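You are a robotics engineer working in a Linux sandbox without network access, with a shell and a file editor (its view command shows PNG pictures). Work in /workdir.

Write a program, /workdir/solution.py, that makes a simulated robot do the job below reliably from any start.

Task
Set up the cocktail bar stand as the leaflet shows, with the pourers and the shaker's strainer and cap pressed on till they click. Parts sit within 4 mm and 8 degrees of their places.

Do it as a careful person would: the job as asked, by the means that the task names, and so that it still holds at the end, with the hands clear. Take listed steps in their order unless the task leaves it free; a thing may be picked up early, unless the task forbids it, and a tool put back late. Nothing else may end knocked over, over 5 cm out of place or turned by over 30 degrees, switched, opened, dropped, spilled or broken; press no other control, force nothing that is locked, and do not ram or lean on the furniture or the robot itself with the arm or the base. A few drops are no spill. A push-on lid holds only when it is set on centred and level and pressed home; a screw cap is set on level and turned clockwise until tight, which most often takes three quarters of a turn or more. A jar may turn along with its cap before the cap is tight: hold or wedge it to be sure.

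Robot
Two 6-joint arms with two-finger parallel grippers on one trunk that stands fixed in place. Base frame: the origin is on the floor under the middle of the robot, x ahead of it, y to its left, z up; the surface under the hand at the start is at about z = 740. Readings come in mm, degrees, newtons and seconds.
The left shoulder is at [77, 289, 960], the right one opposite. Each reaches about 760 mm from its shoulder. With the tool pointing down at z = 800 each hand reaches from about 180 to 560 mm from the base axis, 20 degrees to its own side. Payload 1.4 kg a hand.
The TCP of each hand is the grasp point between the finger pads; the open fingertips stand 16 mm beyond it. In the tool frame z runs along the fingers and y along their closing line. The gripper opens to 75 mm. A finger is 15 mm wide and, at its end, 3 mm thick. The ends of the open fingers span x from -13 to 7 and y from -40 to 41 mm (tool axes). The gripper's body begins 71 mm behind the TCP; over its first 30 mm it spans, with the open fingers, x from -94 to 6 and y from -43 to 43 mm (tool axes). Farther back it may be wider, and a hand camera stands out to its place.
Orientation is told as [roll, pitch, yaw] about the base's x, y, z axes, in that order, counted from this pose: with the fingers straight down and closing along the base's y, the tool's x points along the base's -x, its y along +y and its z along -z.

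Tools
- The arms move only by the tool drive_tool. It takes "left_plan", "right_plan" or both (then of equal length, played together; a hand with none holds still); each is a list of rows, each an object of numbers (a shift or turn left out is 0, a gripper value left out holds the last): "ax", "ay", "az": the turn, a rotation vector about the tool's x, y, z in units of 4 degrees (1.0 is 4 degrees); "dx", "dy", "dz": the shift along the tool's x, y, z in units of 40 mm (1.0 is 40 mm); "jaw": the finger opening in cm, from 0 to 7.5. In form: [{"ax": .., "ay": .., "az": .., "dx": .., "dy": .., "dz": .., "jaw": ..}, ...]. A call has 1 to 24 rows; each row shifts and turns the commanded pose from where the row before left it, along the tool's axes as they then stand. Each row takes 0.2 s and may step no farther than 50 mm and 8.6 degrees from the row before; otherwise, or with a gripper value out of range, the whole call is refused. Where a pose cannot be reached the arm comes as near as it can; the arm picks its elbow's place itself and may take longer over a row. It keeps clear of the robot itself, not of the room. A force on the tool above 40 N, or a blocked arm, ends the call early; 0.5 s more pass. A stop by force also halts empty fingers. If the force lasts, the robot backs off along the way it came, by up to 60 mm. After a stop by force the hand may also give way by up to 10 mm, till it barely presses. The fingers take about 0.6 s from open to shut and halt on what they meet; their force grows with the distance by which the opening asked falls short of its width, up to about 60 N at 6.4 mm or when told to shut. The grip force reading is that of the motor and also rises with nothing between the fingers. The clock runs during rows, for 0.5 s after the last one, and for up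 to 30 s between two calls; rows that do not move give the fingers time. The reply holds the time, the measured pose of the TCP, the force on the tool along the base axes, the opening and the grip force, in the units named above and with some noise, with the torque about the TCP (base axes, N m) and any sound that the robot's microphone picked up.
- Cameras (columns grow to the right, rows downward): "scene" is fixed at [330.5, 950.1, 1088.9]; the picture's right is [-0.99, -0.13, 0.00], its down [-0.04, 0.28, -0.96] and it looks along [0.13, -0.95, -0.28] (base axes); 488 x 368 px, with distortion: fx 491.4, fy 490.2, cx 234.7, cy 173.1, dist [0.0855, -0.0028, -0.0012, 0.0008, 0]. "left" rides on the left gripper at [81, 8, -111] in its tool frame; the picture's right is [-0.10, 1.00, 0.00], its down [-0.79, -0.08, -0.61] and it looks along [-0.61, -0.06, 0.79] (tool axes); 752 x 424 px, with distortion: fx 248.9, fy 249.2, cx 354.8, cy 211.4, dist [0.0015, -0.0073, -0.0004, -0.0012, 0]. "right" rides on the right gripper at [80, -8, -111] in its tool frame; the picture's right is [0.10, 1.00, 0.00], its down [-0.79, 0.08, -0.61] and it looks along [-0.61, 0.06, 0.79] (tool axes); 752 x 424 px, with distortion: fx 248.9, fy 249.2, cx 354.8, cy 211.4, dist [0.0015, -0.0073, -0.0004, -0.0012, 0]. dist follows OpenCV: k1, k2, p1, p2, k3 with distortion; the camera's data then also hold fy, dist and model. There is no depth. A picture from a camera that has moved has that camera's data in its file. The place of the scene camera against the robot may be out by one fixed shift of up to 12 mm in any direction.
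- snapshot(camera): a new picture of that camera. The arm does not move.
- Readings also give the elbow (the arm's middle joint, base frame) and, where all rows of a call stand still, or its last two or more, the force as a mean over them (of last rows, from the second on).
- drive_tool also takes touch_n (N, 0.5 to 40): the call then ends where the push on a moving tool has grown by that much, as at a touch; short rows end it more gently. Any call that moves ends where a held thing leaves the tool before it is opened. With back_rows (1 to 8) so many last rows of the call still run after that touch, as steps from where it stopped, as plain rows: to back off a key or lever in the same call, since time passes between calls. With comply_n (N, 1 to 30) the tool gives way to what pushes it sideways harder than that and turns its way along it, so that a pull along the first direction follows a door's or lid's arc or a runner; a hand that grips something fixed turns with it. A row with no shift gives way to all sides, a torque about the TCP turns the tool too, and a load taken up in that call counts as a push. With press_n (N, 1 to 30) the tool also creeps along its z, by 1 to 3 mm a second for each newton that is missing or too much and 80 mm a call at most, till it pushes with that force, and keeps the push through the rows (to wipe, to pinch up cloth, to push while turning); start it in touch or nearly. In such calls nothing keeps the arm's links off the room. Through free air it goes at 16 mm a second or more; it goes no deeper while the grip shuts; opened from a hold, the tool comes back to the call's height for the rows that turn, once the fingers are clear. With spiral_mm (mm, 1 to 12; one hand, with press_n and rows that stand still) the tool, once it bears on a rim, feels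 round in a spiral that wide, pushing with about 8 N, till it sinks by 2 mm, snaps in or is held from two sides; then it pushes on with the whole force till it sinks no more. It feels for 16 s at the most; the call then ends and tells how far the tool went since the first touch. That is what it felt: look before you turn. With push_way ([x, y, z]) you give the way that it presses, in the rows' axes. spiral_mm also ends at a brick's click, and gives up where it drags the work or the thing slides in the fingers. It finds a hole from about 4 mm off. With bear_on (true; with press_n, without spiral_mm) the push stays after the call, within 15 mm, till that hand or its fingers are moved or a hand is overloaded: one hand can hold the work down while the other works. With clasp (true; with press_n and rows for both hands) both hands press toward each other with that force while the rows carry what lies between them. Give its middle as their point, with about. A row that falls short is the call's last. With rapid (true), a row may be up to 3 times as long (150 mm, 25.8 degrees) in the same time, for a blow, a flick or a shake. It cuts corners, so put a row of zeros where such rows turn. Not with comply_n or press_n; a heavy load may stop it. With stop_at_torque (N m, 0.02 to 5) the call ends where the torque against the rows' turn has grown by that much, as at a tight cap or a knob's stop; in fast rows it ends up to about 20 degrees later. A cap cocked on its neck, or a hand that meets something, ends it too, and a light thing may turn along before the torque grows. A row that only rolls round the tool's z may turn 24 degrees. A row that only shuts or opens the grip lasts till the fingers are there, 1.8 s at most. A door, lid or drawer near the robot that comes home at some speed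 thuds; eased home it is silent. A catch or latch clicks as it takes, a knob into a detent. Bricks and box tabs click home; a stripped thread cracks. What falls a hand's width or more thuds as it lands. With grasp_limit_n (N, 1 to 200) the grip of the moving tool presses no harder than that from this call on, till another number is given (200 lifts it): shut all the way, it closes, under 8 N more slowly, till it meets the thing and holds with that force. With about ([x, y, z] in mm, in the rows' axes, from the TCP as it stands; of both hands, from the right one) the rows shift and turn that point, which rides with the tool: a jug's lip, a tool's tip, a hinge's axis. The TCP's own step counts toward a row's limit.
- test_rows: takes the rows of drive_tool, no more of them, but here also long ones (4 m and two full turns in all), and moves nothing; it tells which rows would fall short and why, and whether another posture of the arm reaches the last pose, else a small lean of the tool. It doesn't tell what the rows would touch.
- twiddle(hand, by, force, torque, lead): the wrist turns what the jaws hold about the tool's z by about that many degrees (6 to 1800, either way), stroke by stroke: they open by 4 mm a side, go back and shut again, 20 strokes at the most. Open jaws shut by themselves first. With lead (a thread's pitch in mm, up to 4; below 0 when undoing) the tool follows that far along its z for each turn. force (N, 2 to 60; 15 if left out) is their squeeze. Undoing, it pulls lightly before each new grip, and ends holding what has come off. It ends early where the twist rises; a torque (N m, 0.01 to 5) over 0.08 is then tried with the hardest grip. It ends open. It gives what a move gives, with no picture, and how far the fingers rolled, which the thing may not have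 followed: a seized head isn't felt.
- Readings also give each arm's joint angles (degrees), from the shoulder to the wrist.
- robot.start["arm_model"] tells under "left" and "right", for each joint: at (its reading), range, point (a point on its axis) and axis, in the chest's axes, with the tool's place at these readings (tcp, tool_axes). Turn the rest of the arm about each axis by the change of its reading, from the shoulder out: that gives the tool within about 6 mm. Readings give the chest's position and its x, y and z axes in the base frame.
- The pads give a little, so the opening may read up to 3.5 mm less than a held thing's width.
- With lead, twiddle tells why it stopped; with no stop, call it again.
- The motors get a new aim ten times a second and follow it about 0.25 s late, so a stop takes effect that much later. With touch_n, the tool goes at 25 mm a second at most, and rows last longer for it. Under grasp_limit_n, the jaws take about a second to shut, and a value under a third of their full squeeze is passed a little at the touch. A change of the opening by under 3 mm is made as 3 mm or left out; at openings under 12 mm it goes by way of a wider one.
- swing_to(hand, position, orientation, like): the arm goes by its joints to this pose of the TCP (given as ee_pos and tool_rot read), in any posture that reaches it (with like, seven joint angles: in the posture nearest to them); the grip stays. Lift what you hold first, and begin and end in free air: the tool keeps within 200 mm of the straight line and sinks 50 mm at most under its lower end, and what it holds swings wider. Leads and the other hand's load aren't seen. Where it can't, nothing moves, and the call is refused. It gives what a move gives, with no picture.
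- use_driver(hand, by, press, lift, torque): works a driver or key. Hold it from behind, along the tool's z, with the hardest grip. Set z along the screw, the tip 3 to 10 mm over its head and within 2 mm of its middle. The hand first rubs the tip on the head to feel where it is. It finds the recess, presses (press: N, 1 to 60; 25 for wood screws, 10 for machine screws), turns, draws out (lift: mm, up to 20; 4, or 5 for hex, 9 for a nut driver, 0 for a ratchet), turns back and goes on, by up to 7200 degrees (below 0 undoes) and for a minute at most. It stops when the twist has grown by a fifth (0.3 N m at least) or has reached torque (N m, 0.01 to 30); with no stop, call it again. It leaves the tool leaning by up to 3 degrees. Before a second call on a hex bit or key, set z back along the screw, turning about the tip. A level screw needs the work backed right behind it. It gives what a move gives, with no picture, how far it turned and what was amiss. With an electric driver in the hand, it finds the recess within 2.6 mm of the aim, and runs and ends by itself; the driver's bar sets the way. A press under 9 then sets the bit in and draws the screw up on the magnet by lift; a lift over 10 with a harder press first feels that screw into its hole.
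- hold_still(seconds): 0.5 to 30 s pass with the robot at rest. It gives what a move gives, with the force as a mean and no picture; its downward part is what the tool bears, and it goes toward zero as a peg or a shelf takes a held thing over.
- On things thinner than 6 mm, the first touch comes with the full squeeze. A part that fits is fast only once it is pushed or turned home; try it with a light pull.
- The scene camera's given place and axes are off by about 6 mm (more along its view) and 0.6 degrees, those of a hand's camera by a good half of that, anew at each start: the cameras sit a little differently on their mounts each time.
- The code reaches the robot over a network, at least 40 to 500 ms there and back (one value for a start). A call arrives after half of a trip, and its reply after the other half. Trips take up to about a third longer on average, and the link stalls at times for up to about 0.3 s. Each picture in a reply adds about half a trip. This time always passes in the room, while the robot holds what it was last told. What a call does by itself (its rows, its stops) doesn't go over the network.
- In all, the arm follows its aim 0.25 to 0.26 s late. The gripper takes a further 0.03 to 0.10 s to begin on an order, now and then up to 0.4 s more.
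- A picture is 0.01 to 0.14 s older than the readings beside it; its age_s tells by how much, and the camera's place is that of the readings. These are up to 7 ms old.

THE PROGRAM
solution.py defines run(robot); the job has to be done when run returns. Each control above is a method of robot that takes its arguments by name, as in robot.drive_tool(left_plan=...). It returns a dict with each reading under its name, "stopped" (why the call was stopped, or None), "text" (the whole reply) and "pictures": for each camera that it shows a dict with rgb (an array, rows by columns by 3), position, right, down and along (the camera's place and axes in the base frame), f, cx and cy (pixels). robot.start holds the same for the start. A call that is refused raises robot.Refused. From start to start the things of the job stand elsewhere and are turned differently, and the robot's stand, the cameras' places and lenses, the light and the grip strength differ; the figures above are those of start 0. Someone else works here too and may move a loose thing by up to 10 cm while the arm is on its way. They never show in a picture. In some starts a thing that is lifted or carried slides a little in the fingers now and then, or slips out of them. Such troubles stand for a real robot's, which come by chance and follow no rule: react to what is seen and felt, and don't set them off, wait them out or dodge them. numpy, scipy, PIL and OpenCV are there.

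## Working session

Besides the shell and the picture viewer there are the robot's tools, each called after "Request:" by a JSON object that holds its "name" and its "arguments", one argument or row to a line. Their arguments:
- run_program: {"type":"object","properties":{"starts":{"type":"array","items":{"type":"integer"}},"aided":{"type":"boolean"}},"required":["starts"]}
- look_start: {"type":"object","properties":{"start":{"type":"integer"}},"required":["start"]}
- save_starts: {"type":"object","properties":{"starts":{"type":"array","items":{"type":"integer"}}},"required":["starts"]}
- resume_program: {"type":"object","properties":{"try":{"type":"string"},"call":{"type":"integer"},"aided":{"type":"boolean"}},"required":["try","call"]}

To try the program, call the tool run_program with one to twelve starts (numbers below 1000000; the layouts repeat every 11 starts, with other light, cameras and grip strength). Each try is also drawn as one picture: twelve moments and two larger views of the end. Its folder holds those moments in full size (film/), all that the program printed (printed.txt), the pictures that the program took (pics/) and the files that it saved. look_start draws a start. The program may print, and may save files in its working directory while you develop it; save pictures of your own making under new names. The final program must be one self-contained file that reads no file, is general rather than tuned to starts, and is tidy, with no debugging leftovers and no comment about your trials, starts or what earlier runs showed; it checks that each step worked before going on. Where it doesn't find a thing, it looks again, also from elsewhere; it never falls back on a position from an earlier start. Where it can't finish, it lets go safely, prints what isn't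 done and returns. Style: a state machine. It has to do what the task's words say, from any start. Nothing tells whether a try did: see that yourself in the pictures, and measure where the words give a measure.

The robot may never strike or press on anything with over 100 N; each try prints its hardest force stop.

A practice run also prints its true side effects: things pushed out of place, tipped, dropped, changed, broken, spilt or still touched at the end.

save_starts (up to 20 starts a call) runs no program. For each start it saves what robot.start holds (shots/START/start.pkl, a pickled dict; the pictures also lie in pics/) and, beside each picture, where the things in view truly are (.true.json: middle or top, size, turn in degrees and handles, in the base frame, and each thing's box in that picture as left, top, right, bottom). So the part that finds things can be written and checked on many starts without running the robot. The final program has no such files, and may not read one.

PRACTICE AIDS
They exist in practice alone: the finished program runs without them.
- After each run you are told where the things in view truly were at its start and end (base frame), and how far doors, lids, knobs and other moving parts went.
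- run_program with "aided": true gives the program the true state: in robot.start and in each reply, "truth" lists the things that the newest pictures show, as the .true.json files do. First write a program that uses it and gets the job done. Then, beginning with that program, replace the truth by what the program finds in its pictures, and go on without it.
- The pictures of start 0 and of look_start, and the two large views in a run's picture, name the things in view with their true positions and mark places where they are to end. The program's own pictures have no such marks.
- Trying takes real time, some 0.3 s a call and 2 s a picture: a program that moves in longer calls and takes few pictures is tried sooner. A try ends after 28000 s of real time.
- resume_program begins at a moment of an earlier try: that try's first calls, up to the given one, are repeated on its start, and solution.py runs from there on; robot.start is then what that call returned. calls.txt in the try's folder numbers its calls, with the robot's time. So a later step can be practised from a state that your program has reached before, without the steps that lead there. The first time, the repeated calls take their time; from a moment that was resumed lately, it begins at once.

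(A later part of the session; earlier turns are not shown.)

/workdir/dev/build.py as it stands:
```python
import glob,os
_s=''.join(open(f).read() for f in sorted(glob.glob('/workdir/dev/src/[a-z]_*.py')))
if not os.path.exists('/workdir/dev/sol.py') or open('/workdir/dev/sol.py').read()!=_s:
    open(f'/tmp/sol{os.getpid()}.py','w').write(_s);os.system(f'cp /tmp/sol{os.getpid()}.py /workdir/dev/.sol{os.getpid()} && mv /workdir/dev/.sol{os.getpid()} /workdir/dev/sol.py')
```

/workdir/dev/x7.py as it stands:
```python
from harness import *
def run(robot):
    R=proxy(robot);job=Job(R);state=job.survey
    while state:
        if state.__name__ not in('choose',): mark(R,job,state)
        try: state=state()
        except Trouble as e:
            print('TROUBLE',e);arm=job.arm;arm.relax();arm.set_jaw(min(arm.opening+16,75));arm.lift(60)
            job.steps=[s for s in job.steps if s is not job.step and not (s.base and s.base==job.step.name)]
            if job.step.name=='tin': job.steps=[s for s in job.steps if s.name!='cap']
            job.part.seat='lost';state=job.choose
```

```bash
cd /workdir; ls; ls runs | tail -5; wc -l dev/src/*.py dev/*.py; cat dev/use.sh; cat solution.py
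```

```text
dev
pics
runs
shots
solution.py
start0
v
020_start4
021_start4
022_start4
023_start4
024_start1
   116 dev/src/a_kin.py
   290 dev/src/b_shapes.py
   163 dev/src/c_view.py
   164 dev/src/d_calib.py
   182 dev/src/e_find.py
   171 dev/src/f_move.py
    64 dev/src/g_room.py
   129 dev/src/h_plan.py
   170 dev/src/i_world.py
    83 dev/src/j_handle.py
    63 dev/src/k_job.py
   178 dev/src/l_machine.py
    62 dev/ba.py
     4 dev/build.py
    10 dev/crop.py
    39 dev/du.py
    71 dev/dv.py
    15 dev/e1.py
    19 dev/e2.py
    28 dev/e3.py
    43 dev/e4.py
    13 dev/e5.py
    17 dev/e6.py
    36 dev/fitarm.py
    59 dev/fitstand.py
    64 dev/harness.py
    14 dev/kin0.py
    36 dev/lib0.py
    73 dev/lib1.py
    55 dev/lib2.py
    13 dev/m.py
     5 dev/mkcal.py
    13 dev/mont.py
    21 dev/ov.py
    27 dev/pl.py
    29 dev/pool.py
    29 dev/pool2.py
     8 dev/sn.py
  1773 dev/sol.py
    30 dev/sw.py
     3 dev/t.py
     8 dev/tr.py
    32 dev/truecam.py
     9 dev/x1.py
    51 dev/x2.py
    14 dev/x3.py
    24 dev/x4.py
    43 dev/x5.py
    12 dev/x6.py
    11 dev/x7.py
  4586 total
#!/bin/bash
cd /workdir/dev && python3 build.py && python3 -c "import $1" && printf "import sys\nsys.path.insert(0,'/workdir/dev')\nfrom $1 import run\n# $(date)\n" > ../solution.py
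import sys
sys.path.insert(0,'/workdir/dev')
from x7 import run
# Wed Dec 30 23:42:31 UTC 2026
```

```bash
cd /workdir; cat dev/src/a_*.py dev/src/b_*.py
```

```text
import copy

import cv2
import numpy as np
from scipy.spatial import ConvexHull
from scipy.spatial.transform import Rotation

cv2.setNumThreads(1)
RNG = np.random.default_rng(0)
UP = np.array([0., 0., 1.])

# ---------------------------------------------------------------- the arms' geometry (mm, radians)

SIGN = {'left': 1, 'right': -1}
UPPER_ARM, FOREARM, FOREARM_BEND, WRIST = 264., 252.26, np.radians(13.76), 74.
WRIST_TO_TCP = np.array([44., 0., 166.3])
JOINT_LOW = np.radians([-148, -88, 2, -88, -88, -118])
JOINT_HIGH = np.radians([148, 118, 175, 88, 88, 118])
FINGERS_DOWN = np.diag([-1., 1., -1.])


def unit(v):
    return v / np.maximum(np.linalg.norm(v, axis=-1, keepdims=True), 1e-9)


def norm(v):
    return np.linalg.norm(v, axis=-1)


def dot(a, b):
    return (a * b).sum(-1)


def wrap(angle):
    return (angle + np.pi) % (2 * np.pi) - np.pi


def heading(angle):
    return np.stack([np.cos(angle), np.sin(angle), 0 * angle], -1)


def turn(vector):
    return Rotation.from_rotvec(vector).as_matrix()


def turn_of(matrix):
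    return Rotation.from_matrix(matrix).as_rotvec()


def apply(matrices, vectors):
    return np.einsum('...ij,...j->...i', matrices, vectors)


def tool_axes(yaw, lean):
    """The tool closing level, its fingers leaning from straight down toward the heading `yaw`."""
    ahead, lean = heading(np.asarray(yaw, float)), np.asarray(lean, float)[..., None]
    z = np.sin(lean) * ahead - np.cos(lean) * UP
    y = np.cross(UP, ahead) + 0 * z
    return np.stack([np.cross(y, z), y, z], -1)


def arm_base(side):
    return np.array([60., 300. * SIGN[side], 960.])


def forward(side, q):
    """TCP, tool axes and the places of elbow, forearm end and wrist motor for joint angles q[..., 6]."""
    out = heading(q[..., 0])
    across = np.cross(UP, out)
    a = np.moveaxis(q, -1, 0)[..., None]

    def way(pitch):
        return np.sin(pitch) * out + np.cos(pitch) * UP

    pitch = a[1] + a[2] + a[3]
    elbow = arm_base(side) + 20 * out + UPPER_ARM * way(a[1])
    forearm = elbow + FOREARM * way(a[1] + a[2] - FOREARM_BEND)
    wrist = forearm + WRIST * way(pitch)
    z = np.cos(a[4]) * way(pitch) + np.sin(a[4]) * across
    y = np.cos(a[5]) * (np.cos(a[4]) * across - np.sin(a[4]) * way(pitch)) + np.sin(a[5]) * way(pitch - np.pi / 2)
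    axes = np.stack([np.cross(y, z), y, z], -1)
    return wrist + axes @ WRIST_TO_TCP, axes, np.stack([elbow, forearm, wrist + 65 * way(pitch - np.pi / 2)], -2)


def inverse(side, tcp, axes):
    """Joint angles for tool poses; NaN where they are out of reach."""
    wrist = tcp - axes @ WRIST_TO_TCP - arm_base(side)
    azimuth = np.arctan2(wrist[..., 1], wrist[..., 0])
    out = heading(azimuth)
    across = np.cross(UP, out)
    y, z = axes[..., 1], axes[..., 2]
    swing = np.arcsin(np.clip(dot(z, across), -1, 1))
    pitch = np.arctan2(dot(z, out), z[..., 2]) % (2 * np.pi)
    r = dot(wrist, out) - 20 - WRIST * np.sin(pitch)
    h = wrist[..., 2] - WRIST * np.cos(pitch)
    cos = (r * r + h * h - UPPER_ARM ** 2 - FOREARM ** 2) / (2 * UPPER_ARM * FOREARM)
    bend = np.arccos(np.where(np.abs(cos) <= 1, cos, np.nan))
    shoulder = np.arctan2(r, h) - np.arctan2(FOREARM * np.sin(bend), UPPER_ARM + FOREARM * cos)
    s, c = np.sin(pitch)[..., None], np.cos(pitch)[..., None]
    level = np.cos(swing)[..., None] * across - np.sin(swing)[..., None] * (s * out + c * UP)
    roll = np.arctan2(dot(y, s * UP - c * out), dot(y, level))
    elbow = bend + FOREARM_BEND
    return np.stack([azimuth, shoulder, elbow, pitch - shoulder - elbow, swing, roll], -1)


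def joint_room(q):
    """Degrees to the nearest joint limit or to the stretched elbow; negative when out of reach."""
    room = np.minimum(q - JOINT_LOW, JOINT_HIGH - q).min(-1)
    return np.degrees(np.nan_to_num(np.minimum(room, q[..., 2] - FOREARM_BEND - .2), nan=-1.))


def gravity_torque(side, q):
    """Rough torque of the arm's own weight on each joint, N m."""
    tcp, axes, links = forward(side, q[..., None, :] + 1e-4 * np.eye(7, 6))
    height = 1.1 * links[..., 0, 2] + .95 * links[..., 1, 2] + 1.2 * (tcp + axes @ [-38., 0., -120.])[..., 2]
    return 9.81e-3 * (height[..., 6:] - height[..., :6]) / 1e-4


# ---------------------------------------------------------------- the things (mm)

TABLE = 740.


class Board:
    """A wooden block with round holes; its origin is the middle of its top, x to its back."""

    def __init__(self, size, holes, rings=()):
        self.half, self.thickness, self.holes, self.rings = np.array(size[:2]) / 2, size[2], holes, rings
        self.origin, self.axes, self.reach = np.zeros(3), np.eye(3), norm(np.r_[self.half, self.thickness])

    @property
    def middle(self):
        return self.origin

    def put(self, x, y, yaw, floor=TABLE):
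        self.origin, self.axes = np.array([x, y, floor + self.thickness]), turn(yaw * UP)
        return self

    def local(self, points):
        return (points - self.origin) @ self.axes

    def hole(self, name):
        return self.origin + self.axes @ [*self.holes[name][:2], 0.]

    def distance(self, points):
        outside = np.abs(self.local(points) + [0, 0, self.thickness / 2]) - [*self.half, self.thickness / 2]
        return norm(np.maximum(outside, 0)) + np.minimum(outside.max(-1), 0)

    def edges(self, eye):
        """Points on the edges that can be seen from `eye`, and the edges' directions."""
        points, ways = [], []
        for u, v, radius in (*self.holes.values(), *self.rings):
            out = heading(np.linspace(0, 2 * np.pi, int(8 + 1.3 * radius), endpoint=False))
            points.append([u, v, 0] + radius * out)
            ways.append(np.cross(UP, out))
        for k, sign in ((0, 1), (0, -1), (1, 1), (1, -1)):
            way = np.eye(3)[1 - k]
            line = sign * self.half[k] * np.eye(3)[k] + np.arange(5 - self.half[1 - k], self.half[1 - k], 10)[:, None] * way
            facing = sign * self.local(eye)[k] > self.half[k] + 20
            for drop in (0, self.thickness)[:1 + facing]:
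                points.append(line - drop * UP)
                ways.append(way + 0 * line)
        return self.origin + np.vstack(points) @ self.axes.T, np.vstack(ways) @ self.axes.T


PICK_HOLES = {f'pick {k + 1}': (-39.8, 136.7 - 34.17 * k, 2.25) for k in range(4)}
STAND_SIZE = (150, 320, 30)
STAND_HOLES = {'orange': (36, 122.8, 20.45), 'green': (36, 58.6, 20.45), 'red': (36, -5.6, 20.45),
               'muddler': (38, -59.8, 12.2), 'tin': (34, -119.8, 24.5), 'jar': (-38, -23.5, 24.5),
               'jigger': (-42, -125.8, 16.6), 'stirrer': (-39.8, -77.9, 3.), **PICK_HOLES}
STAND_RINGS = [(u, v, radius + 3.15) for u, v, radius in STAND_HOLES.values() if radius < 5]
RACK_SIZE = (92, 240, 24)
RACK_HOLES = dict(enumerate([(25.5, -80, 12.2), (25.5, -13.5, 3.), (25.5, 95.5, 2.25), (25.5, 48, 2.25), (-26, -56, 2.25),
                             (-26, -100, 2.25), (-26, 95.5, 5.7), (-26, 43.5, 5.7), (-26, -8, 5.7)]))
LEAFLET_SIZE, LEAFLET_LEAN = (300, 420, 20), np.radians(28)

# A finger in tool axes: its back edge (x, z), and its thickness at the front face (z, y).
FINGER_FRONT = 6.
FINGER_BACK = np.array([(-5, 16), (-8.5, 12), (-14, 6), (-19, 0), (-26, -8), (-32.5, -16), (-40, -23), (-85, -71)])
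FINGER_THICKNESS = np.array([(16, 2.5), (8, 4), (0, 5.4), (-10, 7.1), (-22, 11.8), (-48, 22.5), (-56, 25), (-71, 25)])


def finger_back(z):
    return np.interp(-z, -FINGER_BACK[:, 1], FINGER_BACK[:, 0])


def finger_thickness(z):
    return np.interp(-z, -FINGER_THICKNESS[:, 0], FINGER_THICKNESS[:, 1])


def finger_edges(opening):
    """The open fingers' outline as the hand's camera sees it, in tool axes."""
    points, ways = [], []
    for sign in (1, -1):
        gap = opening / 2
        low, high = np.arange(14., -22, -2), np.arange(14., -46, -2)
        lines = [np.c_[finger_back(low), sign * (gap + .05 * np.maximum(-low, 0)), low],
                 np.c_[FINGER_FRONT + 0 * high, sign * (gap + finger_thickness(high)), high]]
        lines += [np.array([[FINGER_FRONT, sign * (gap + y), 16.] for y in np.linspace(.9, 1.6, 8)]),
                  np.array([[x, sign * gap, 16.] for x in (4, 2, 0, -2, -4)])]
        points += lines
        ways += [unit(np.gradient(line, axis=0)) for line in lines]
    return np.vstack(points), np.vstack(ways)


def hand_outline(opening):
    """Convex pieces of the hand (corners in tool axes) that hide the room from its camera."""
    pieces = [np.array([(x, y, z) for x in (8, -94) for y in (-44, 44) for z in (-64, -110)], float)]
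    for sign in (1, -1):
        for heights in ((16, 0, -16), (-16, -40, -71)):
            pieces.append(np.array([(x, sign * (opening / 2 + y), z) for z in heights
                                    for x in (FINGER_FRONT, finger_back(z)) for y in (0, finger_thickness(z))]))
        pieces.append(np.array([(x, sign * (opening / 2 + y), z) for x in (8, -40) for y in (-36, 27) for z in (-56, -71)]))
    return pieces


def behind_hand(opening, eye, points, margin=.6):
    """Which of the points the hand hides from `eye`, all in tool axes."""
    hidden = np.zeros(len(points), bool)
    for piece in hand_outline(opening):
        faces = ConvexHull(piece).equations
        start, end = faces[:, :3] @ eye + faces[:, 3] - margin, points @ faces[:, :3].T + faces[:, 3] - margin
        crossing = start / (start - end + 1e-9)
        enter, leave = np.where(start > 0, crossing, 0).max(1), np.where(end > 0, crossing, 1).min(1)
        hidden |= (enter < leave) & ~((start > 0) & (end > 0)).any(1)
    return hidden


def hand_balls(opening):
    """Balls (x, y, z, radius) in tool axes that fill the fingers, the gripper's body and the camera."""
    balls = []
    for z in (14.7, 9, 3, -4, -12, -22, -34, -47, -60):
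        radius = finger_thickness(z) / 2
        count = int((FINGER_FRONT - finger_back(z)) / max(6, 2 * radius)) + 2
        balls += [(x, sign * (opening / 2 + radius), z, radius) for sign in (1, -1)
                  for x in np.linspace(FINGER_FRONT - radius, finger_back(z) + radius, count)]
    balls += [(-94, sign * (opening / 2 + 10), -66, 12) for sign in (1, -1)]
    balls += [(x, y, -82, 17) for x in (-8, -44, -80) for y in (-30, 0, 30)]
    balls += [(-44, 0, z, 32) for z in (-115, -145, -175)] + [(x, 0, -121, 10) for x in range(0, 71, 14)]
    balls += [(88, y, -120.5, 14) for y in (-7, 7)]
    return np.array(balls, float)


def arc(height, radius, half_length, half_width, first, last):
    """Profile points (height, radius) on an ellipse, by angle from its bottom."""
    angles = np.radians(np.linspace(first, last, int(abs(last - first) / 7.5) + 1))
    return list(zip(height - half_length * np.cos(angles), radius + half_width * np.sin(angles)))


LABEL_HEIGHTS, LABEL_REACH = np.arange(24., 51), np.radians(72)


class Shape:
    """A turned part: its profile as (height, radius) from the foot up, and the circles that show on it."""

    def __init__(self, profile, rings=(), labelled=False):
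        self.profile, self.rings, self.labelled = np.array(profile, float), rings, labelled
        self.length, self.radius = self.profile.max(0)
        steps = np.diff(self.profile, axis=0)
        counts = np.ceil(norm(steps) / 2).astype(int)
        self.samples = np.vstack([start + step * (np.arange(n)[:, None] + .5) / n
                                  for start, step, n in zip(self.profile, steps, counts)])
        self.slopes = np.repeat(unit(steps), counts, axis=0)

    def radius_at(self, height):
        return np.interp(height, *self.profile.T)


class Body:
    """A shape with its foot at `foot`, standing along `axis` and facing `front`."""

    def __init__(self, shape, foot, axis=UP, front=(-1., .01, .01)):
        self.shape, self.foot, self.axis = shape, np.array(foot, float), np.array(axis, float)
        side = unit(np.cross(self.axis, front))
        self.front = np.cross(side, self.axis)
        self.axes = np.column_stack([self.front, side, self.axis])
        self.middle, self.reach = self.at(shape.length / 2), np.hypot(shape.length / 2, shape.radius)

    def at(self, height):
        return self.foot + np.asarray(height, float)[..., None] * self.axis

    def moved(self, rotation=np.eye(3), shift=0., pivot=0.):
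        return Body(self.shape, rotation @ (self.foot - pivot) + pivot + shift, rotation @ self.axis, rotation @ self.front)

    def twisted(self, twist, pivot):
        return self.moved(turn(twist[:3]), twist[3:], pivot)

    def seen_from(self, tcp, axes):
        """The same body, told in a tool's frame."""
        return self.moved(axes.T, -tcp, tcp)

    def carried(self, tcp, axes):
        """A body that is told in a tool's frame, as it is in the room."""
        return self.moved(axes, tcp)

    def balls(self):
        """Small balls (x, y, z, radius) that line the surface."""
        balls = []
        for height in np.linspace(2, self.shape.length - 2, int(self.shape.length / 14) + 2):
            radius = max(self.shape.radius_at(height + np.array([-4, 0, 4])).max() - 2, 0)
            out = heading(np.linspace(0, 2 * np.pi, int(radius / 2.5) + (4 if radius > 1 else 1), endpoint=False))
            balls.append(np.c_[self.at(height) + radius * out @ self.axes.T, 2 + 0 * out[:, 0]])
        return np.vstack(balls)

    def distance(self, points):
        height = (points - self.foot) @ self.axis
        out = norm(points - self.at(height))
        inner = height.clip(0, self.shape.length)
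        sideways, endways = out - self.shape.radius_at(inner), np.abs(height - self.shape.length / 2) - self.shape.length / 2
        return np.hypot(sideways.clip(0), endways.clip(0)) + np.maximum(sideways, endways).clip(None, 0)

    def edges(self, eye):
        """Points on the outline seen from `eye` and on the rings, with the edges' directions."""
        level = (eye - self.foot) @ self.axis
        toward = eye - self.at(level)
        away, toward = norm(toward), unit(toward)
        side = np.cross(self.axis, toward)
        (height, radius), (rise, flare) = self.shape.samples.T, self.shape.slopes.T
        cos = (radius - flare / np.maximum(rise, 1e-6) * (height - level)) / max(away, 1e-6)
        rim = np.abs(cos) < 1
        points, ways = [], []
        for sign in (1, -1):
            out = cos[rim, None] * toward + sign * np.sqrt(1 - cos[rim, None] ** 2) * side
            points.append(self.at(height[rim]) + radius[rim, None] * out)
            ways.append(unit(np.cross(rise[rim, None] * out - flare[rim, None] * self.axis, points[-1] - eye)))
        for height, radius in self.shape.rings:
            angle = np.linspace(0, 2 * np.pi, int(8 + 2.5 * radius), endpoint=False)[:, None]
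            out = np.cos(angle) * toward + np.sin(angle) * side
            points.append(self.at(height) + radius * out)
            ways.append(np.cross(self.axis, out))
        for out in heading(np.array([-LABEL_REACH, LABEL_REACH])) @ self.axes.T:
            if self.shape.labelled and out @ toward > .25 + self.shape.radius / away:
                points.append(self.at(LABEL_HEIGHTS) + self.shape.radius * out)
                ways.append(self.axis + 0 * points[-1])
        points, ways = np.vstack(points), np.vstack(ways)
        seen = ~hidden_by([self], eye, points, -.25)
        return points[seen], ways[seen]


def hidden_by(solids, eye, points, margin=.7):
    """Which of the points lie behind one of the solids."""
    hidden = np.zeros(len(points), bool)
    way = unit(eye - points)
    for solid in solids:
        middle, reach, limit = solid.middle, solid.reach + 1, -1. if isinstance(solid, Board) else margin
        nearest = dot(middle - points, way)
        near = ~hidden & (nearest > -reach) & (norm(points + nearest[:, None] * way - middle) < reach)
        if near.any():
            first = np.maximum(nearest[near] - reach, 0)[:, None]
            steps = first + (nearest[near, None] + reach - first) * np.linspace(.1, 1, 40) ** 1.5
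            hidden[near] = solid.distance(points[near, None] + steps[..., None] * way[near, None]).min(1) < limit
    return hidden


BOTTLE = Shape([(0, 20), *arc(54, 0, 22, 20, 90, 150), (75, 8.9), (78, 8.7), (88, 8.7), (89, 9.5), (94, 9.5), (95, 8.8)],
               [(0, 20), (95, 5.8), (94.3, 9.4)], labelled=True)
JAR = Shape([(0, 24), (54, 24), (56, 23), (67, 23), (68, 22)], [(0, 24), (56, 23), (67.5, 22.7)])
JIGGER = Shape([(0, 16), (18, 16.3), (50, 21)], [(0, 16), (50, 20.7)])
TIN = Shape([(0, 24), (100, 27.3)], [(0, 24), (100, 26.5)])
STRAINER = Shape([(0, 30.5), *arc(10, 10, 20, 20.5, 90, 165), (31, 14), (45, 14)], [(0, 30.5), (45, 14)])
CAP = Shape([(0, 18), (20, 17), (24, 14.5)], [(0, 18), (24, 14.5)])
POURER = Shape([(0, 5), (12, 5.7), (12.1, 10), (23, 10), (28, 2.5), (45, 2)], [(0, 5), (12, 5.7), (12.1, 10), (23, 10), (45, 2)])
MUDDLER = Shape([(0, 12), (25, 12), (50, 8), (80, 7), (125, 10), *arc(134, 0, 8, 10.3, 90, 180)], [(0, 12)])
STIRRER = Shape([(0, 2.7), (132, 2.7), *arc(140.5, 0, 8.5, 8.5, 22.5, 180)], [(0, 2.7)])
PICK = Shape([(0, .2), (6, 1.6), (69.5, 1.6), *arc(80, 0, 10.5, 7, 15, 180)])

# Colours as the two contrasts with the table's colour (see View.contrast), and their spreads.
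COLOURS = {'red': (1.2, .27, .4, .25), 'orange': (.75, .65, .22, .22), 'green': (-.85, 0, .35, .3),
           'brass': (.2, .62, .15, .18), 'olive': (-.35, .42, .2, .2), 'walnut': (.45, .36, .14, .14),
           'steel': (-.18, -.26, .09, .14), 'paper': (-.2, -.35, .1, .15), 'pine': (-.04, .16, .06, .08),
           'label': (-.15, -.15, .1, .15)}


class Kind:
    """A kind of part: its shape, the heights on it that show its colour, and the score of a sure find."""

    def __init__(self, name, shape, colour, heights, sure, count=1, floor=TABLE, lies=False, rim=0):
        self.name, self.shape, self.colour, self.heights, self.sure = name, shape, colour, heights, sure
        self.count, self.floor, self.lies, self.rim = count, floor, lies, rim

    def standing(self, x, y):
        return Body(self.shape, [x, y, self.floor])

    def lying(self, x, y, yaw):
        """On its side on the table, its middle over (x, y) and its top toward the heading `yaw`."""
        height, radius = self.shape.profile.T
        slopes = np.linspace(-.3, .3, 61)
        lifts = (radius + slopes[:, None] * (.45 * self.shape.length - height)).max(1)
        slope = slopes[lifts.argmin()]
        axis = unit(heading(np.float64(yaw)) + slope * UP)
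        middle = [x, y, TABLE + lifts.min() + slope * .05 * self.shape.length]
        return Body(self.shape, middle - axis * self.shape.length / 2, axis)


RACK_FLOOR = 744.
KINDS = {kind.name: kind for kind in (
    *(Kind(colour, BOTTLE, colour, (20, 62, 82), .25) for colour in ('orange', 'green', 'red')),
    Kind('jar', JAR, 'brass', (58, 68), .3),
    Kind('tin', TIN, 'steel', (100,), .25, rim=27),
    Kind('strainer', STRAINER, 'steel', (30, 45), .22, rim=14),
    Kind('jigger', JIGGER, 'steel', (50,), .28, rim=20.5),
    Kind('cap', CAP, 'steel', (24,), .25, rim=14.5),
    Kind('muddler', MUDDLER, 'walnut', (45, 90, 132), .25, floor=RACK_FLOOR),
    Kind('stirrer', STIRRER, 'steel', (141,), .2, floor=RACK_FLOOR),
    Kind('pick', PICK, 'olive', (79,), .14, count=4, floor=RACK_FLOOR),
    Kind('pourer', POURER, 'brass', (18,), .14, count=3, lies=True))}
```

```bash
cd /workdir; cat dev/src/c_*.py dev/src/d_*.py
```

```text
# ---------------------------------------------------------------- pictures and edge fitting

EDGE_NOISE = .7
HUES = np.array([[1 / 3, 1 / 3, 1 / 3], [1.6, -1.6, 0], [.5, .5, -1]]).T


def sample(image, pixels):
    flat = pixels.reshape(-1, 2).astype(np.float32)
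    padded = np.pad(flat, ((0, -len(flat) % 256), (0, 0))).reshape(-1, 256, 2)
    values = cv2.remap(image, padded, None, cv2.INTER_LINEAR)
    return values.reshape(padded.shape[0] * 256, -1)[:len(flat)].reshape(*pixels.shape[:-1], -1)


def edge_field(contrast, faint=.035):
    """Edge strength, from 0 to 1, times (cos, sin) of twice the gradient's angle."""
    light = 8 * (cv2.blur(contrast[..., 0], (7, 7))[..., None] + .3)
    gx, gy = cv2.Sobel(contrast, -1, 1, 0) / light, cv2.Sobel(contrast, -1, 0, 1) / light
    field = np.dstack([(gx * gx - gy * gy).sum(2), 2 * (gx * gy).sum(2)])
    return field / (norm(field)[..., None] + faint ** 2)


class View:
    """A picture of a hand's camera, with the best estimate of where the camera was."""

    def __init__(self, picture, side, joints, opening):
        self.rgb = np.ascontiguousarray(picture['rgb'][..., :3])
        self.focal = np.array([picture['f'], picture.get('fy', picture['f'])])
        self.centre = np.array([picture['cx'], picture['cy']])
        self.lens = np.array(picture.get('dist', np.zeros(5)))
        self.side, self.joints, self.opening = side, joints, opening
        self.eye = self.axes = self.free = self.wood = None
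        self.cache = {}

    def like(self, rgb):
        """Another picture of the same camera, with nothing masked."""
        other = copy.copy(self)
        other.rgb, other.free, other.cache = rgb, np.ones_like(self.free), {}
        return other

    def pixels(self, local):
        xy = local[..., :2] / np.maximum(local[..., 2:], 1.)
        x, y = xy[..., 0], xy[..., 1]
        r2 = np.minimum(x * x + y * y, 4.)
        k1, k2, p1, p2, k3 = self.lens
        gain = 1 + r2 * (k1 + r2 * (k2 + r2 * k3))
        return self.centre + self.focal * np.stack([x * gain + 2 * p1 * x * y + p2 * (r2 + 2 * x * x),
                                                    y * gain + 2 * p2 * x * y + p1 * (r2 + 2 * y * y)], -1)

    def project(self, points):
        return self.pixels((points - self.eye) @ self.axes)

    def mask_hand(self, mount_place, mount_axes):
        free = np.zeros(self.rgb.shape[:2], np.uint8)
        free[1:-1, 1:-1] = 1
        for piece in hand_outline(self.opening):
            corners = self.pixels((piece - mount_place) @ mount_axes)
            cv2.fillConvexPoly(free, cv2.convexHull(corners.round().astype(np.int32)), 0)
        self.free = cv2.erode(free, np.ones((7, 7), np.uint8))

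    def shows(self, points):
        column, row = np.moveaxis(self.project(points).round(), -1, 0)
        height, width = self.free.shape
        inside = self.free[row.clip(0, height - 1).astype(int), column.clip(0, width - 1).astype(int)] > 0
        return inside & (unit(points - self.eye) @ self.axes[:, 2] > .4)

    def learn_wood(self):
        """The table's colour in this picture; all other colours are told against it."""
        grid = np.mgrid[200:700:20, -500:560:20, TABLE:TABLE + 1].reshape(3, -1).T
        seen = self.shows(grid)
        colours = (sample(self.rgb, self.project(grid[seen])) if seen.sum() > 30 else self.rgb[::8, ::8].reshape(-1, 3)) + 1.
        colours = colours[colours.sum(1) >= np.percentile(colours.sum(1), 35)]
        self.wood = np.median(colours, 0)

    def contrast(self):
        """Brightness, and the two ways in which a colour can differ from the table's, weighted for edges."""
        if 'contrast' not in self.cache:
            self.cache['contrast'] = cv2.GaussianBlur(cv2.transform(self.rgb.astype(np.float32), HUES.T / self.wood), (0, 0), .6)
        return self.cache['contrast']

    def likeness(self, colour):
        """How much each pixel looks like one of the COLOURS, from 0 to 1."""
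        if colour not in self.cache:
            image = self.contrast()
            hue = image[..., 1:] / (image[..., :1] + .1)
            *centre, wide, high = COLOURS[colour]
            match = np.exp(-.5 * (((hue - np.float32(centre)) / np.float32([wide, high])) ** 2).sum(2))
            self.cache[colour] = cv2.GaussianBlur(match / (match + .25) * 1.25 * self.free, (0, 0), 1.2)
        return self.cache[colour]

    def edge_field(self, blur):
        if 'field' not in self.cache:
            self.cache['field'] = edge_field(self.contrast()) * self.free[..., None]
        if blur not in self.cache:
            self.cache[blur] = cv2.GaussianBlur(self.cache['field'], (0, 0), blur)
        return self.cache[blur]

    def normals(self, points, ways):
        along = unit(self.project(points + .05 * ways) - self.project(points))
        return along[..., ::-1] * [1, -1]

    def motion(self, points, pivot):
        """How the points' pixels move with a turn about `pivot` and a shift of what they lie on."""
        shift = np.stack([self.project(points + .01 * step) - self.project(points) for step in np.eye(3)], -1) / .01
        return np.concatenate([np.cross((points - pivot)[:, None], shift), shift], -1)


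def doubled(normals):
    x, y = normals[..., 0], normals[..., 1]
    return np.stack([x * x - y * y, 2 * x * y], -1)


def search_edges(view, points, ways, pivot, spread, blurs):
    """The turn and shift, drawn from the covariance `spread`, that best lays the edges on the picture's."""
    pixels, motion = view.project(points), view.motion(points, pivot)
    wanted = doubled(view.normals(points, ways))
    mean, now = np.zeros(6), spread
    for k, blur in enumerate(blurs):
        twists = RNG.multivariate_normal(mean, now, 400 if k else 1200, method='eigh')
        moved = pixels + (twists @ motion.reshape(-1, 6).T).reshape(len(twists), -1, 2)
        score = np.einsum('tpc,pc->t', sample(view.edge_field(blur), moved), wanted)
        best = twists[np.argsort(-score)[:12]]
        mean = best[:4].mean(0)
        now = np.cov(best.T) + spread * .1 ** (1 + .5 * k)
    return mean


def refine_edges(view, points, ways, pivot, spread, start, widths=(1.6, 1.1, .8, .6, .5, .5)):
    """Fit edges to a fraction of a pixel. Gives the twist, what the picture tells of it, and the share found."""
    normals = view.normals(points, ways)
    slope = np.einsum('pc,pck->pk', normals, view.motion(points, pivot))
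    offsets = np.arange(-6, 6.1, .5)
    lines = sample(view.contrast(), view.project(points)[:, None] + offsets[:, None] * normals[:, None])
    strength = norm(lines[:, 2:] - lines[:, :-2]) / (lines[..., 0].mean(1, keepdims=True) + .3)
    before, here, after = strength[:, :-2], strength[:, 1:-1], strength[:, 2:]
    places = offsets[2:-2] + .25 * (before - after) / np.minimum(before - 2 * here + after, -1e-6)
    peaks = np.where((here > before) & (here >= after), here ** 2 / (here ** 2 + .04 ** 2), 0)
    prior, twist = np.linalg.inv(spread), np.zeros(6)
    for width in widths:
        pull = peaks / (1 + ((places - (slope @ twist)[:, None]) / width) ** 2) ** 2
        nearest = pull.argmax(1)[:, None]
        weight, target = np.take_along_axis(pull, nearest, 1), np.take_along_axis(places, nearest, 1)
        weighted = slope * weight / (EDGE_NOISE * width / widths[-1]) ** 2
        information = weighted.T @ slope
        twist = np.linalg.solve(information + prior, (weighted.T @ target)[:, 0] - prior @ start)
    return twist, information, float(weight.mean())


def fit_edges(view, edges, pivot, spread, blurs=(), rounds=2):
    """Fit a rigid thing. `edges(rotation, shift)` gives its visible edges after that move about `pivot`."""
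    twist, information, found = np.zeros(6), np.zeros((6, 6)), 0.
    stages = [blurs[:3], blurs[3:]] if len(blurs) > 3 else [blurs] * bool(blurs)
    for k, stage in enumerate(stages + [None] * rounds):
        points, ways = edges(turn(twist[:3]), twist[3:])
        if len(points) < 8:
            return np.zeros(6), np.zeros((6, 6)), 0.
        if stage:
            step = search_edges(view, points, ways, pivot + twist[3:], spread * .1 ** k, stage)
        else:
            step, information, found = refine_edges(view, points, ways, pivot + twist[3:], spread, twist)
        twist = np.r_[turn_of(turn(step[:3]) @ turn(twist[:3])), twist[3:] + step[3:]]
    return twist, information, found


# ---------------------------------------------------------------- where the hands truly are

def camera_mount(start, side):
    """The camera's place and axes in the tool's frame, as the robot tells them."""
    picture = start['pictures'][side]
    tool = read_axes(start[f'{side}_tool_rot'])
    return tool.T @ (np.array(picture['position']) - start[f'{side}_ee_pos']), tool.T @ picture_axes(picture)


def read_axes(roll_pitch_yaw):
    return Rotation.from_euler('xyz', roll_pitch_yaw, degrees=True).as_matrix() @ FINGERS_DOWN


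def picture_axes(picture):
    return Rotation.from_matrix(np.array([picture['right'], picture['down'], picture['along']]).T).as_matrix()


class Calibration:
    """Each joint's offset and the stand's place, fitted to all sightings of the stand."""

    # Per arm: six joint offsets, the hand's twist and the base's tilt; then the hand's and the base's shift.
    PRIOR = np.r_[np.radians([0, -.2, .65, 0, 0, 0, 0, -.65, 0, 0, -.4, 0]), .8, 0, -.9, 0, 0, 0]
    SPREAD = np.r_[np.radians([1., .5, .6, 2., 2., 2.5, .2, .2, .2, .3, .3, .01]), .8, .8, 1., 8, 5, 3]
    FIRST = {'left': 3, 'right': 21}
    SAG = np.radians([0, .04, 0, .55, .3, 0])
    WIND_UP = np.array([.5, .1, .07, .1, .04, .09])
    PLAY = np.radians([.08, .06, .06, .1, .12, .12])

    def __init__(self, start, stand):
        self.stand = stand
        self.told_mount = {side: camera_mount(start, side) for side in SIGN}
        self.mount = dict(self.told_mount)
        self.prior = np.r_[500., 0., 0., self.PRIOR, self.PRIOR]
        self.spread = np.r_[30., 30., .03, self.SPREAD, self.SPREAD]
        self.state, self.covariance = self.prior.copy(), np.diag(self.spread ** 2)
        self.sightings = {side: [] for side in SIGN}

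    def flexed(self, side, read, lag=0.):
        """The read angles with what gravity and the motors' pull (command less reading) add to them."""
        return read + self.SAG * gravity_torque(side, read) - np.clip(self.WIND_UP * lag, -.004, .004)

    def errors(self, side, state=None):
        """Joint offsets, the hand's turn and shift, and the base's turn and shift."""
        values = (self.state if state is None else state)[self.FIRST[side]:]
        return values[:6], turn(values[6:9]), values[12:15], turn(values[9:12]), values[15:18]

    def tool(self, side, flexed, state=None):
        offsets, twist, hand_shift, tilt, base_shift = self.errors(side, state)
        tcp, axes, _ = forward(side, flexed + offsets)
        return (tcp + axes @ hand_shift - arm_base(side)) @ tilt.T + arm_base(side) + base_shift, tilt @ axes @ twist

    def joints_for(self, side, tcp, axes):
        """The readings at which the tool truly has this pose."""
        offsets, twist, hand_shift, tilt, base_shift = self.errors(side)
        axes = tilt.T @ axes @ twist.T
        tcp = (tcp - base_shift - arm_base(side)) @ tilt + arm_base(side) - axes @ hand_shift
        flexed = inverse(side, tcp, axes) - offsets
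        return 2 * flexed - self.flexed(side, flexed)

    def camera(self, side, flexed, state=None):
        tcp, axes = self.tool(side, flexed, state)
        return tcp + axes @ self.mount[side][0], axes @ self.mount[side][1]

    def pose_view(self, view):
        view.eye, view.axes = self.camera(view.side, view.joints)

    def fit_mount(self, views):
        """The open fingers, which stand still in all of a camera's pictures, show how the camera sits."""
        first = views[0]
        still = first.like(np.sort([view.rgb for view in views], axis=0)[len(views) * 2 // 3])
        still.eye, still.axes = self.told_mount[first.side]
        points, ways = finger_edges(first.opening)
        twist, _, found = fit_edges(still, lambda rotation, shift: ((points - still.eye) @ rotation.T + still.eye + shift,
                                                                    ways @ rotation.T),
                                    still.eye, np.diag([.004] * 3 + [3.5] * 3) ** 2, (3, 2, 1.2))
        if found > .4:
            back = turn(-twist[:3])
            self.mount[first.side] = still.eye - back @ twist[3:], back @ still.axes
        return found > .4

    def misfit(self, side, joints, seen_place, seen_axes, state):
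        """Turn and shift from the stand's modelled place to where each sighting puts it."""
        eye, axes = self.camera(side, joints, state)
        place = eye + np.einsum('nij,nj->ni', axes, seen_place)
        return np.c_[turn_of(axes @ seen_axes @ turn(-state[2] * UP)), place - [*state[:2], self.stand.origin[2]]]

    def linearise(self, side, *sighting):
        first, size = self.FIRST[side], len(self.state)
        misfit = self.misfit(side, *sighting, self.state)
        slope = np.zeros((len(misfit), 6, size))
        for k in (0, 1, 2, *range(first, first + len(self.PRIOR))):
            slope[..., k] = (self.misfit(side, *sighting, self.state + 1e-5 * np.eye(size)[k]) - misfit) / 1e-5
        play = slope[..., first:first + 6] * self.PLAY
        return misfit, slope, play @ play.transpose(0, 2, 1) + np.diag([.001] * 3 + [.3] * 3) ** 2

    def doubt(self, view):
        """Covariance of the stand's place as this view will find it."""
        seen = view.axes.T @ (self.stand.origin - view.eye), view.axes.T @ self.stand.axes
        _, slope, play = self.linearise(view.side, view.joints[None], seen[0][None], seen[1][None])
        return slope[0] @ self.covariance @ slope[0].T + play[0]

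    def add(self, view, twist, information):
        seen = view.axes.T @ (self.stand.origin + twist[3:] - view.eye), view.axes.T @ turn(twist[:3]) @ self.stand.axes
        self.sightings[view.side].append((view.joints, *seen, information))

    def update(self, rounds=2):
        for _ in range(rounds):
            normal, pull = np.diag(self.spread ** -2.), (self.prior - self.state) / self.spread ** 2
            for side, sightings in self.sightings.items():
                if sightings:
                    *sighting, information = map(np.array, zip(*sightings))
                    misfit, slope, play = self.linearise(side, *sighting)
                    weight = np.linalg.solve(np.eye(6) + information @ play, information)
                    weight /= np.sqrt(1 + np.einsum('ni,nij,nj->n', misfit, weight, misfit) / 12)[:, None, None]
                    normal += np.einsum('nik,nil->kl', slope, weight @ slope)
                    pull -= np.einsum('nik,ni->k', weight @ slope, misfit)
            self.covariance = np.linalg.inv(normal)
            self.state = self.state + self.covariance @ pull
        self.stand.put(*self.state[:3])

    def guess_stand(self, views):
        """The stand is the dark oblong on the table."""
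        grid = np.mgrid[200:800:5, -500:500:5, 0:1][..., 0].transpose(1, 2, 0) + [0, 0, TABLE + self.stand.thickness]
        total = sum(view.shows(grid) * np.clip(1 - (sample(view.rgb, view.project(grid)) / view.wood)[..., 1], -.1, .5)
                    for view in views)
        dark = (total / (1. + sum(view.shows(grid) for view in views))).astype(np.float32)
        patch = np.mgrid[-200:205:5, -200:205:5, 0:1][..., 0].transpose(1, 2, 0)
        best = -np.inf
        for yaw in np.radians(np.arange(-40, 41, 10)):
            outside = (np.abs(patch @ turn(yaw * UP))[..., :2] - self.stand.half).max(-1)
            kernel = (outside < 0) - .7 * ((outside > 5) & (outside < 35))
            score = cv2.filter2D(dark, -1, kernel.astype(np.float32))[25:-10, 20:-20]
            if score.max() > best:
                best = score.max()
                self.prior[:3] = *grid[25:-10, 20:-20][np.unravel_index(score.argmax(), score.shape)][:2], yaw
        self.state[:3] = self.prior[:3]
        self.stand.put(*self.prior[:3])

    def fit_stand(self, view, riders=(), others=()):
        """Fit the stand together with the parts that ride on it; `others` only hide it. Gives what fit_edges gives."""
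        group, pivot = [self.stand, *riders], self.stand.origin

        def edges(rotation, shift):
            eye, pieces = (view.eye - pivot - shift) @ rotation + pivot, []
            for solid in group:
                points, ways = solid.edges(eye)
                moved = (points - pivot) @ rotation.T + pivot + shift
                good = view.shows(moved) & (norm(points - eye) < 600)
                if solid is self.stand:
                    good &= unit(points - eye)[:, 2] < -.3
                good[good] = ~hidden_by([other for other in group if other is not solid], eye, points[good])
                good[good] = ~hidden_by(others, view.eye, moved[good])
                pieces.append((moved[good], ways[good] @ rotation.T))
            return map(np.vstack, zip(*pieces))

        points, _ = edges(np.eye(3), np.zeros(3))
        if len(points) < 60:
            return np.zeros(6), np.zeros((6, 6)), 0.
        spread = 2 * self.doubt(view)
        motion = view.motion(points, pivot)
        slip = np.sqrt(((motion @ spread) * motion).sum() / len(points))
        return fit_edges(view, edges, pivot, spread, (7, 5, 4, 3, 2, 1.2) if slip > 8 else (3, 2, 1.2) if slip > 3 else (1.5, 1.2))
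```

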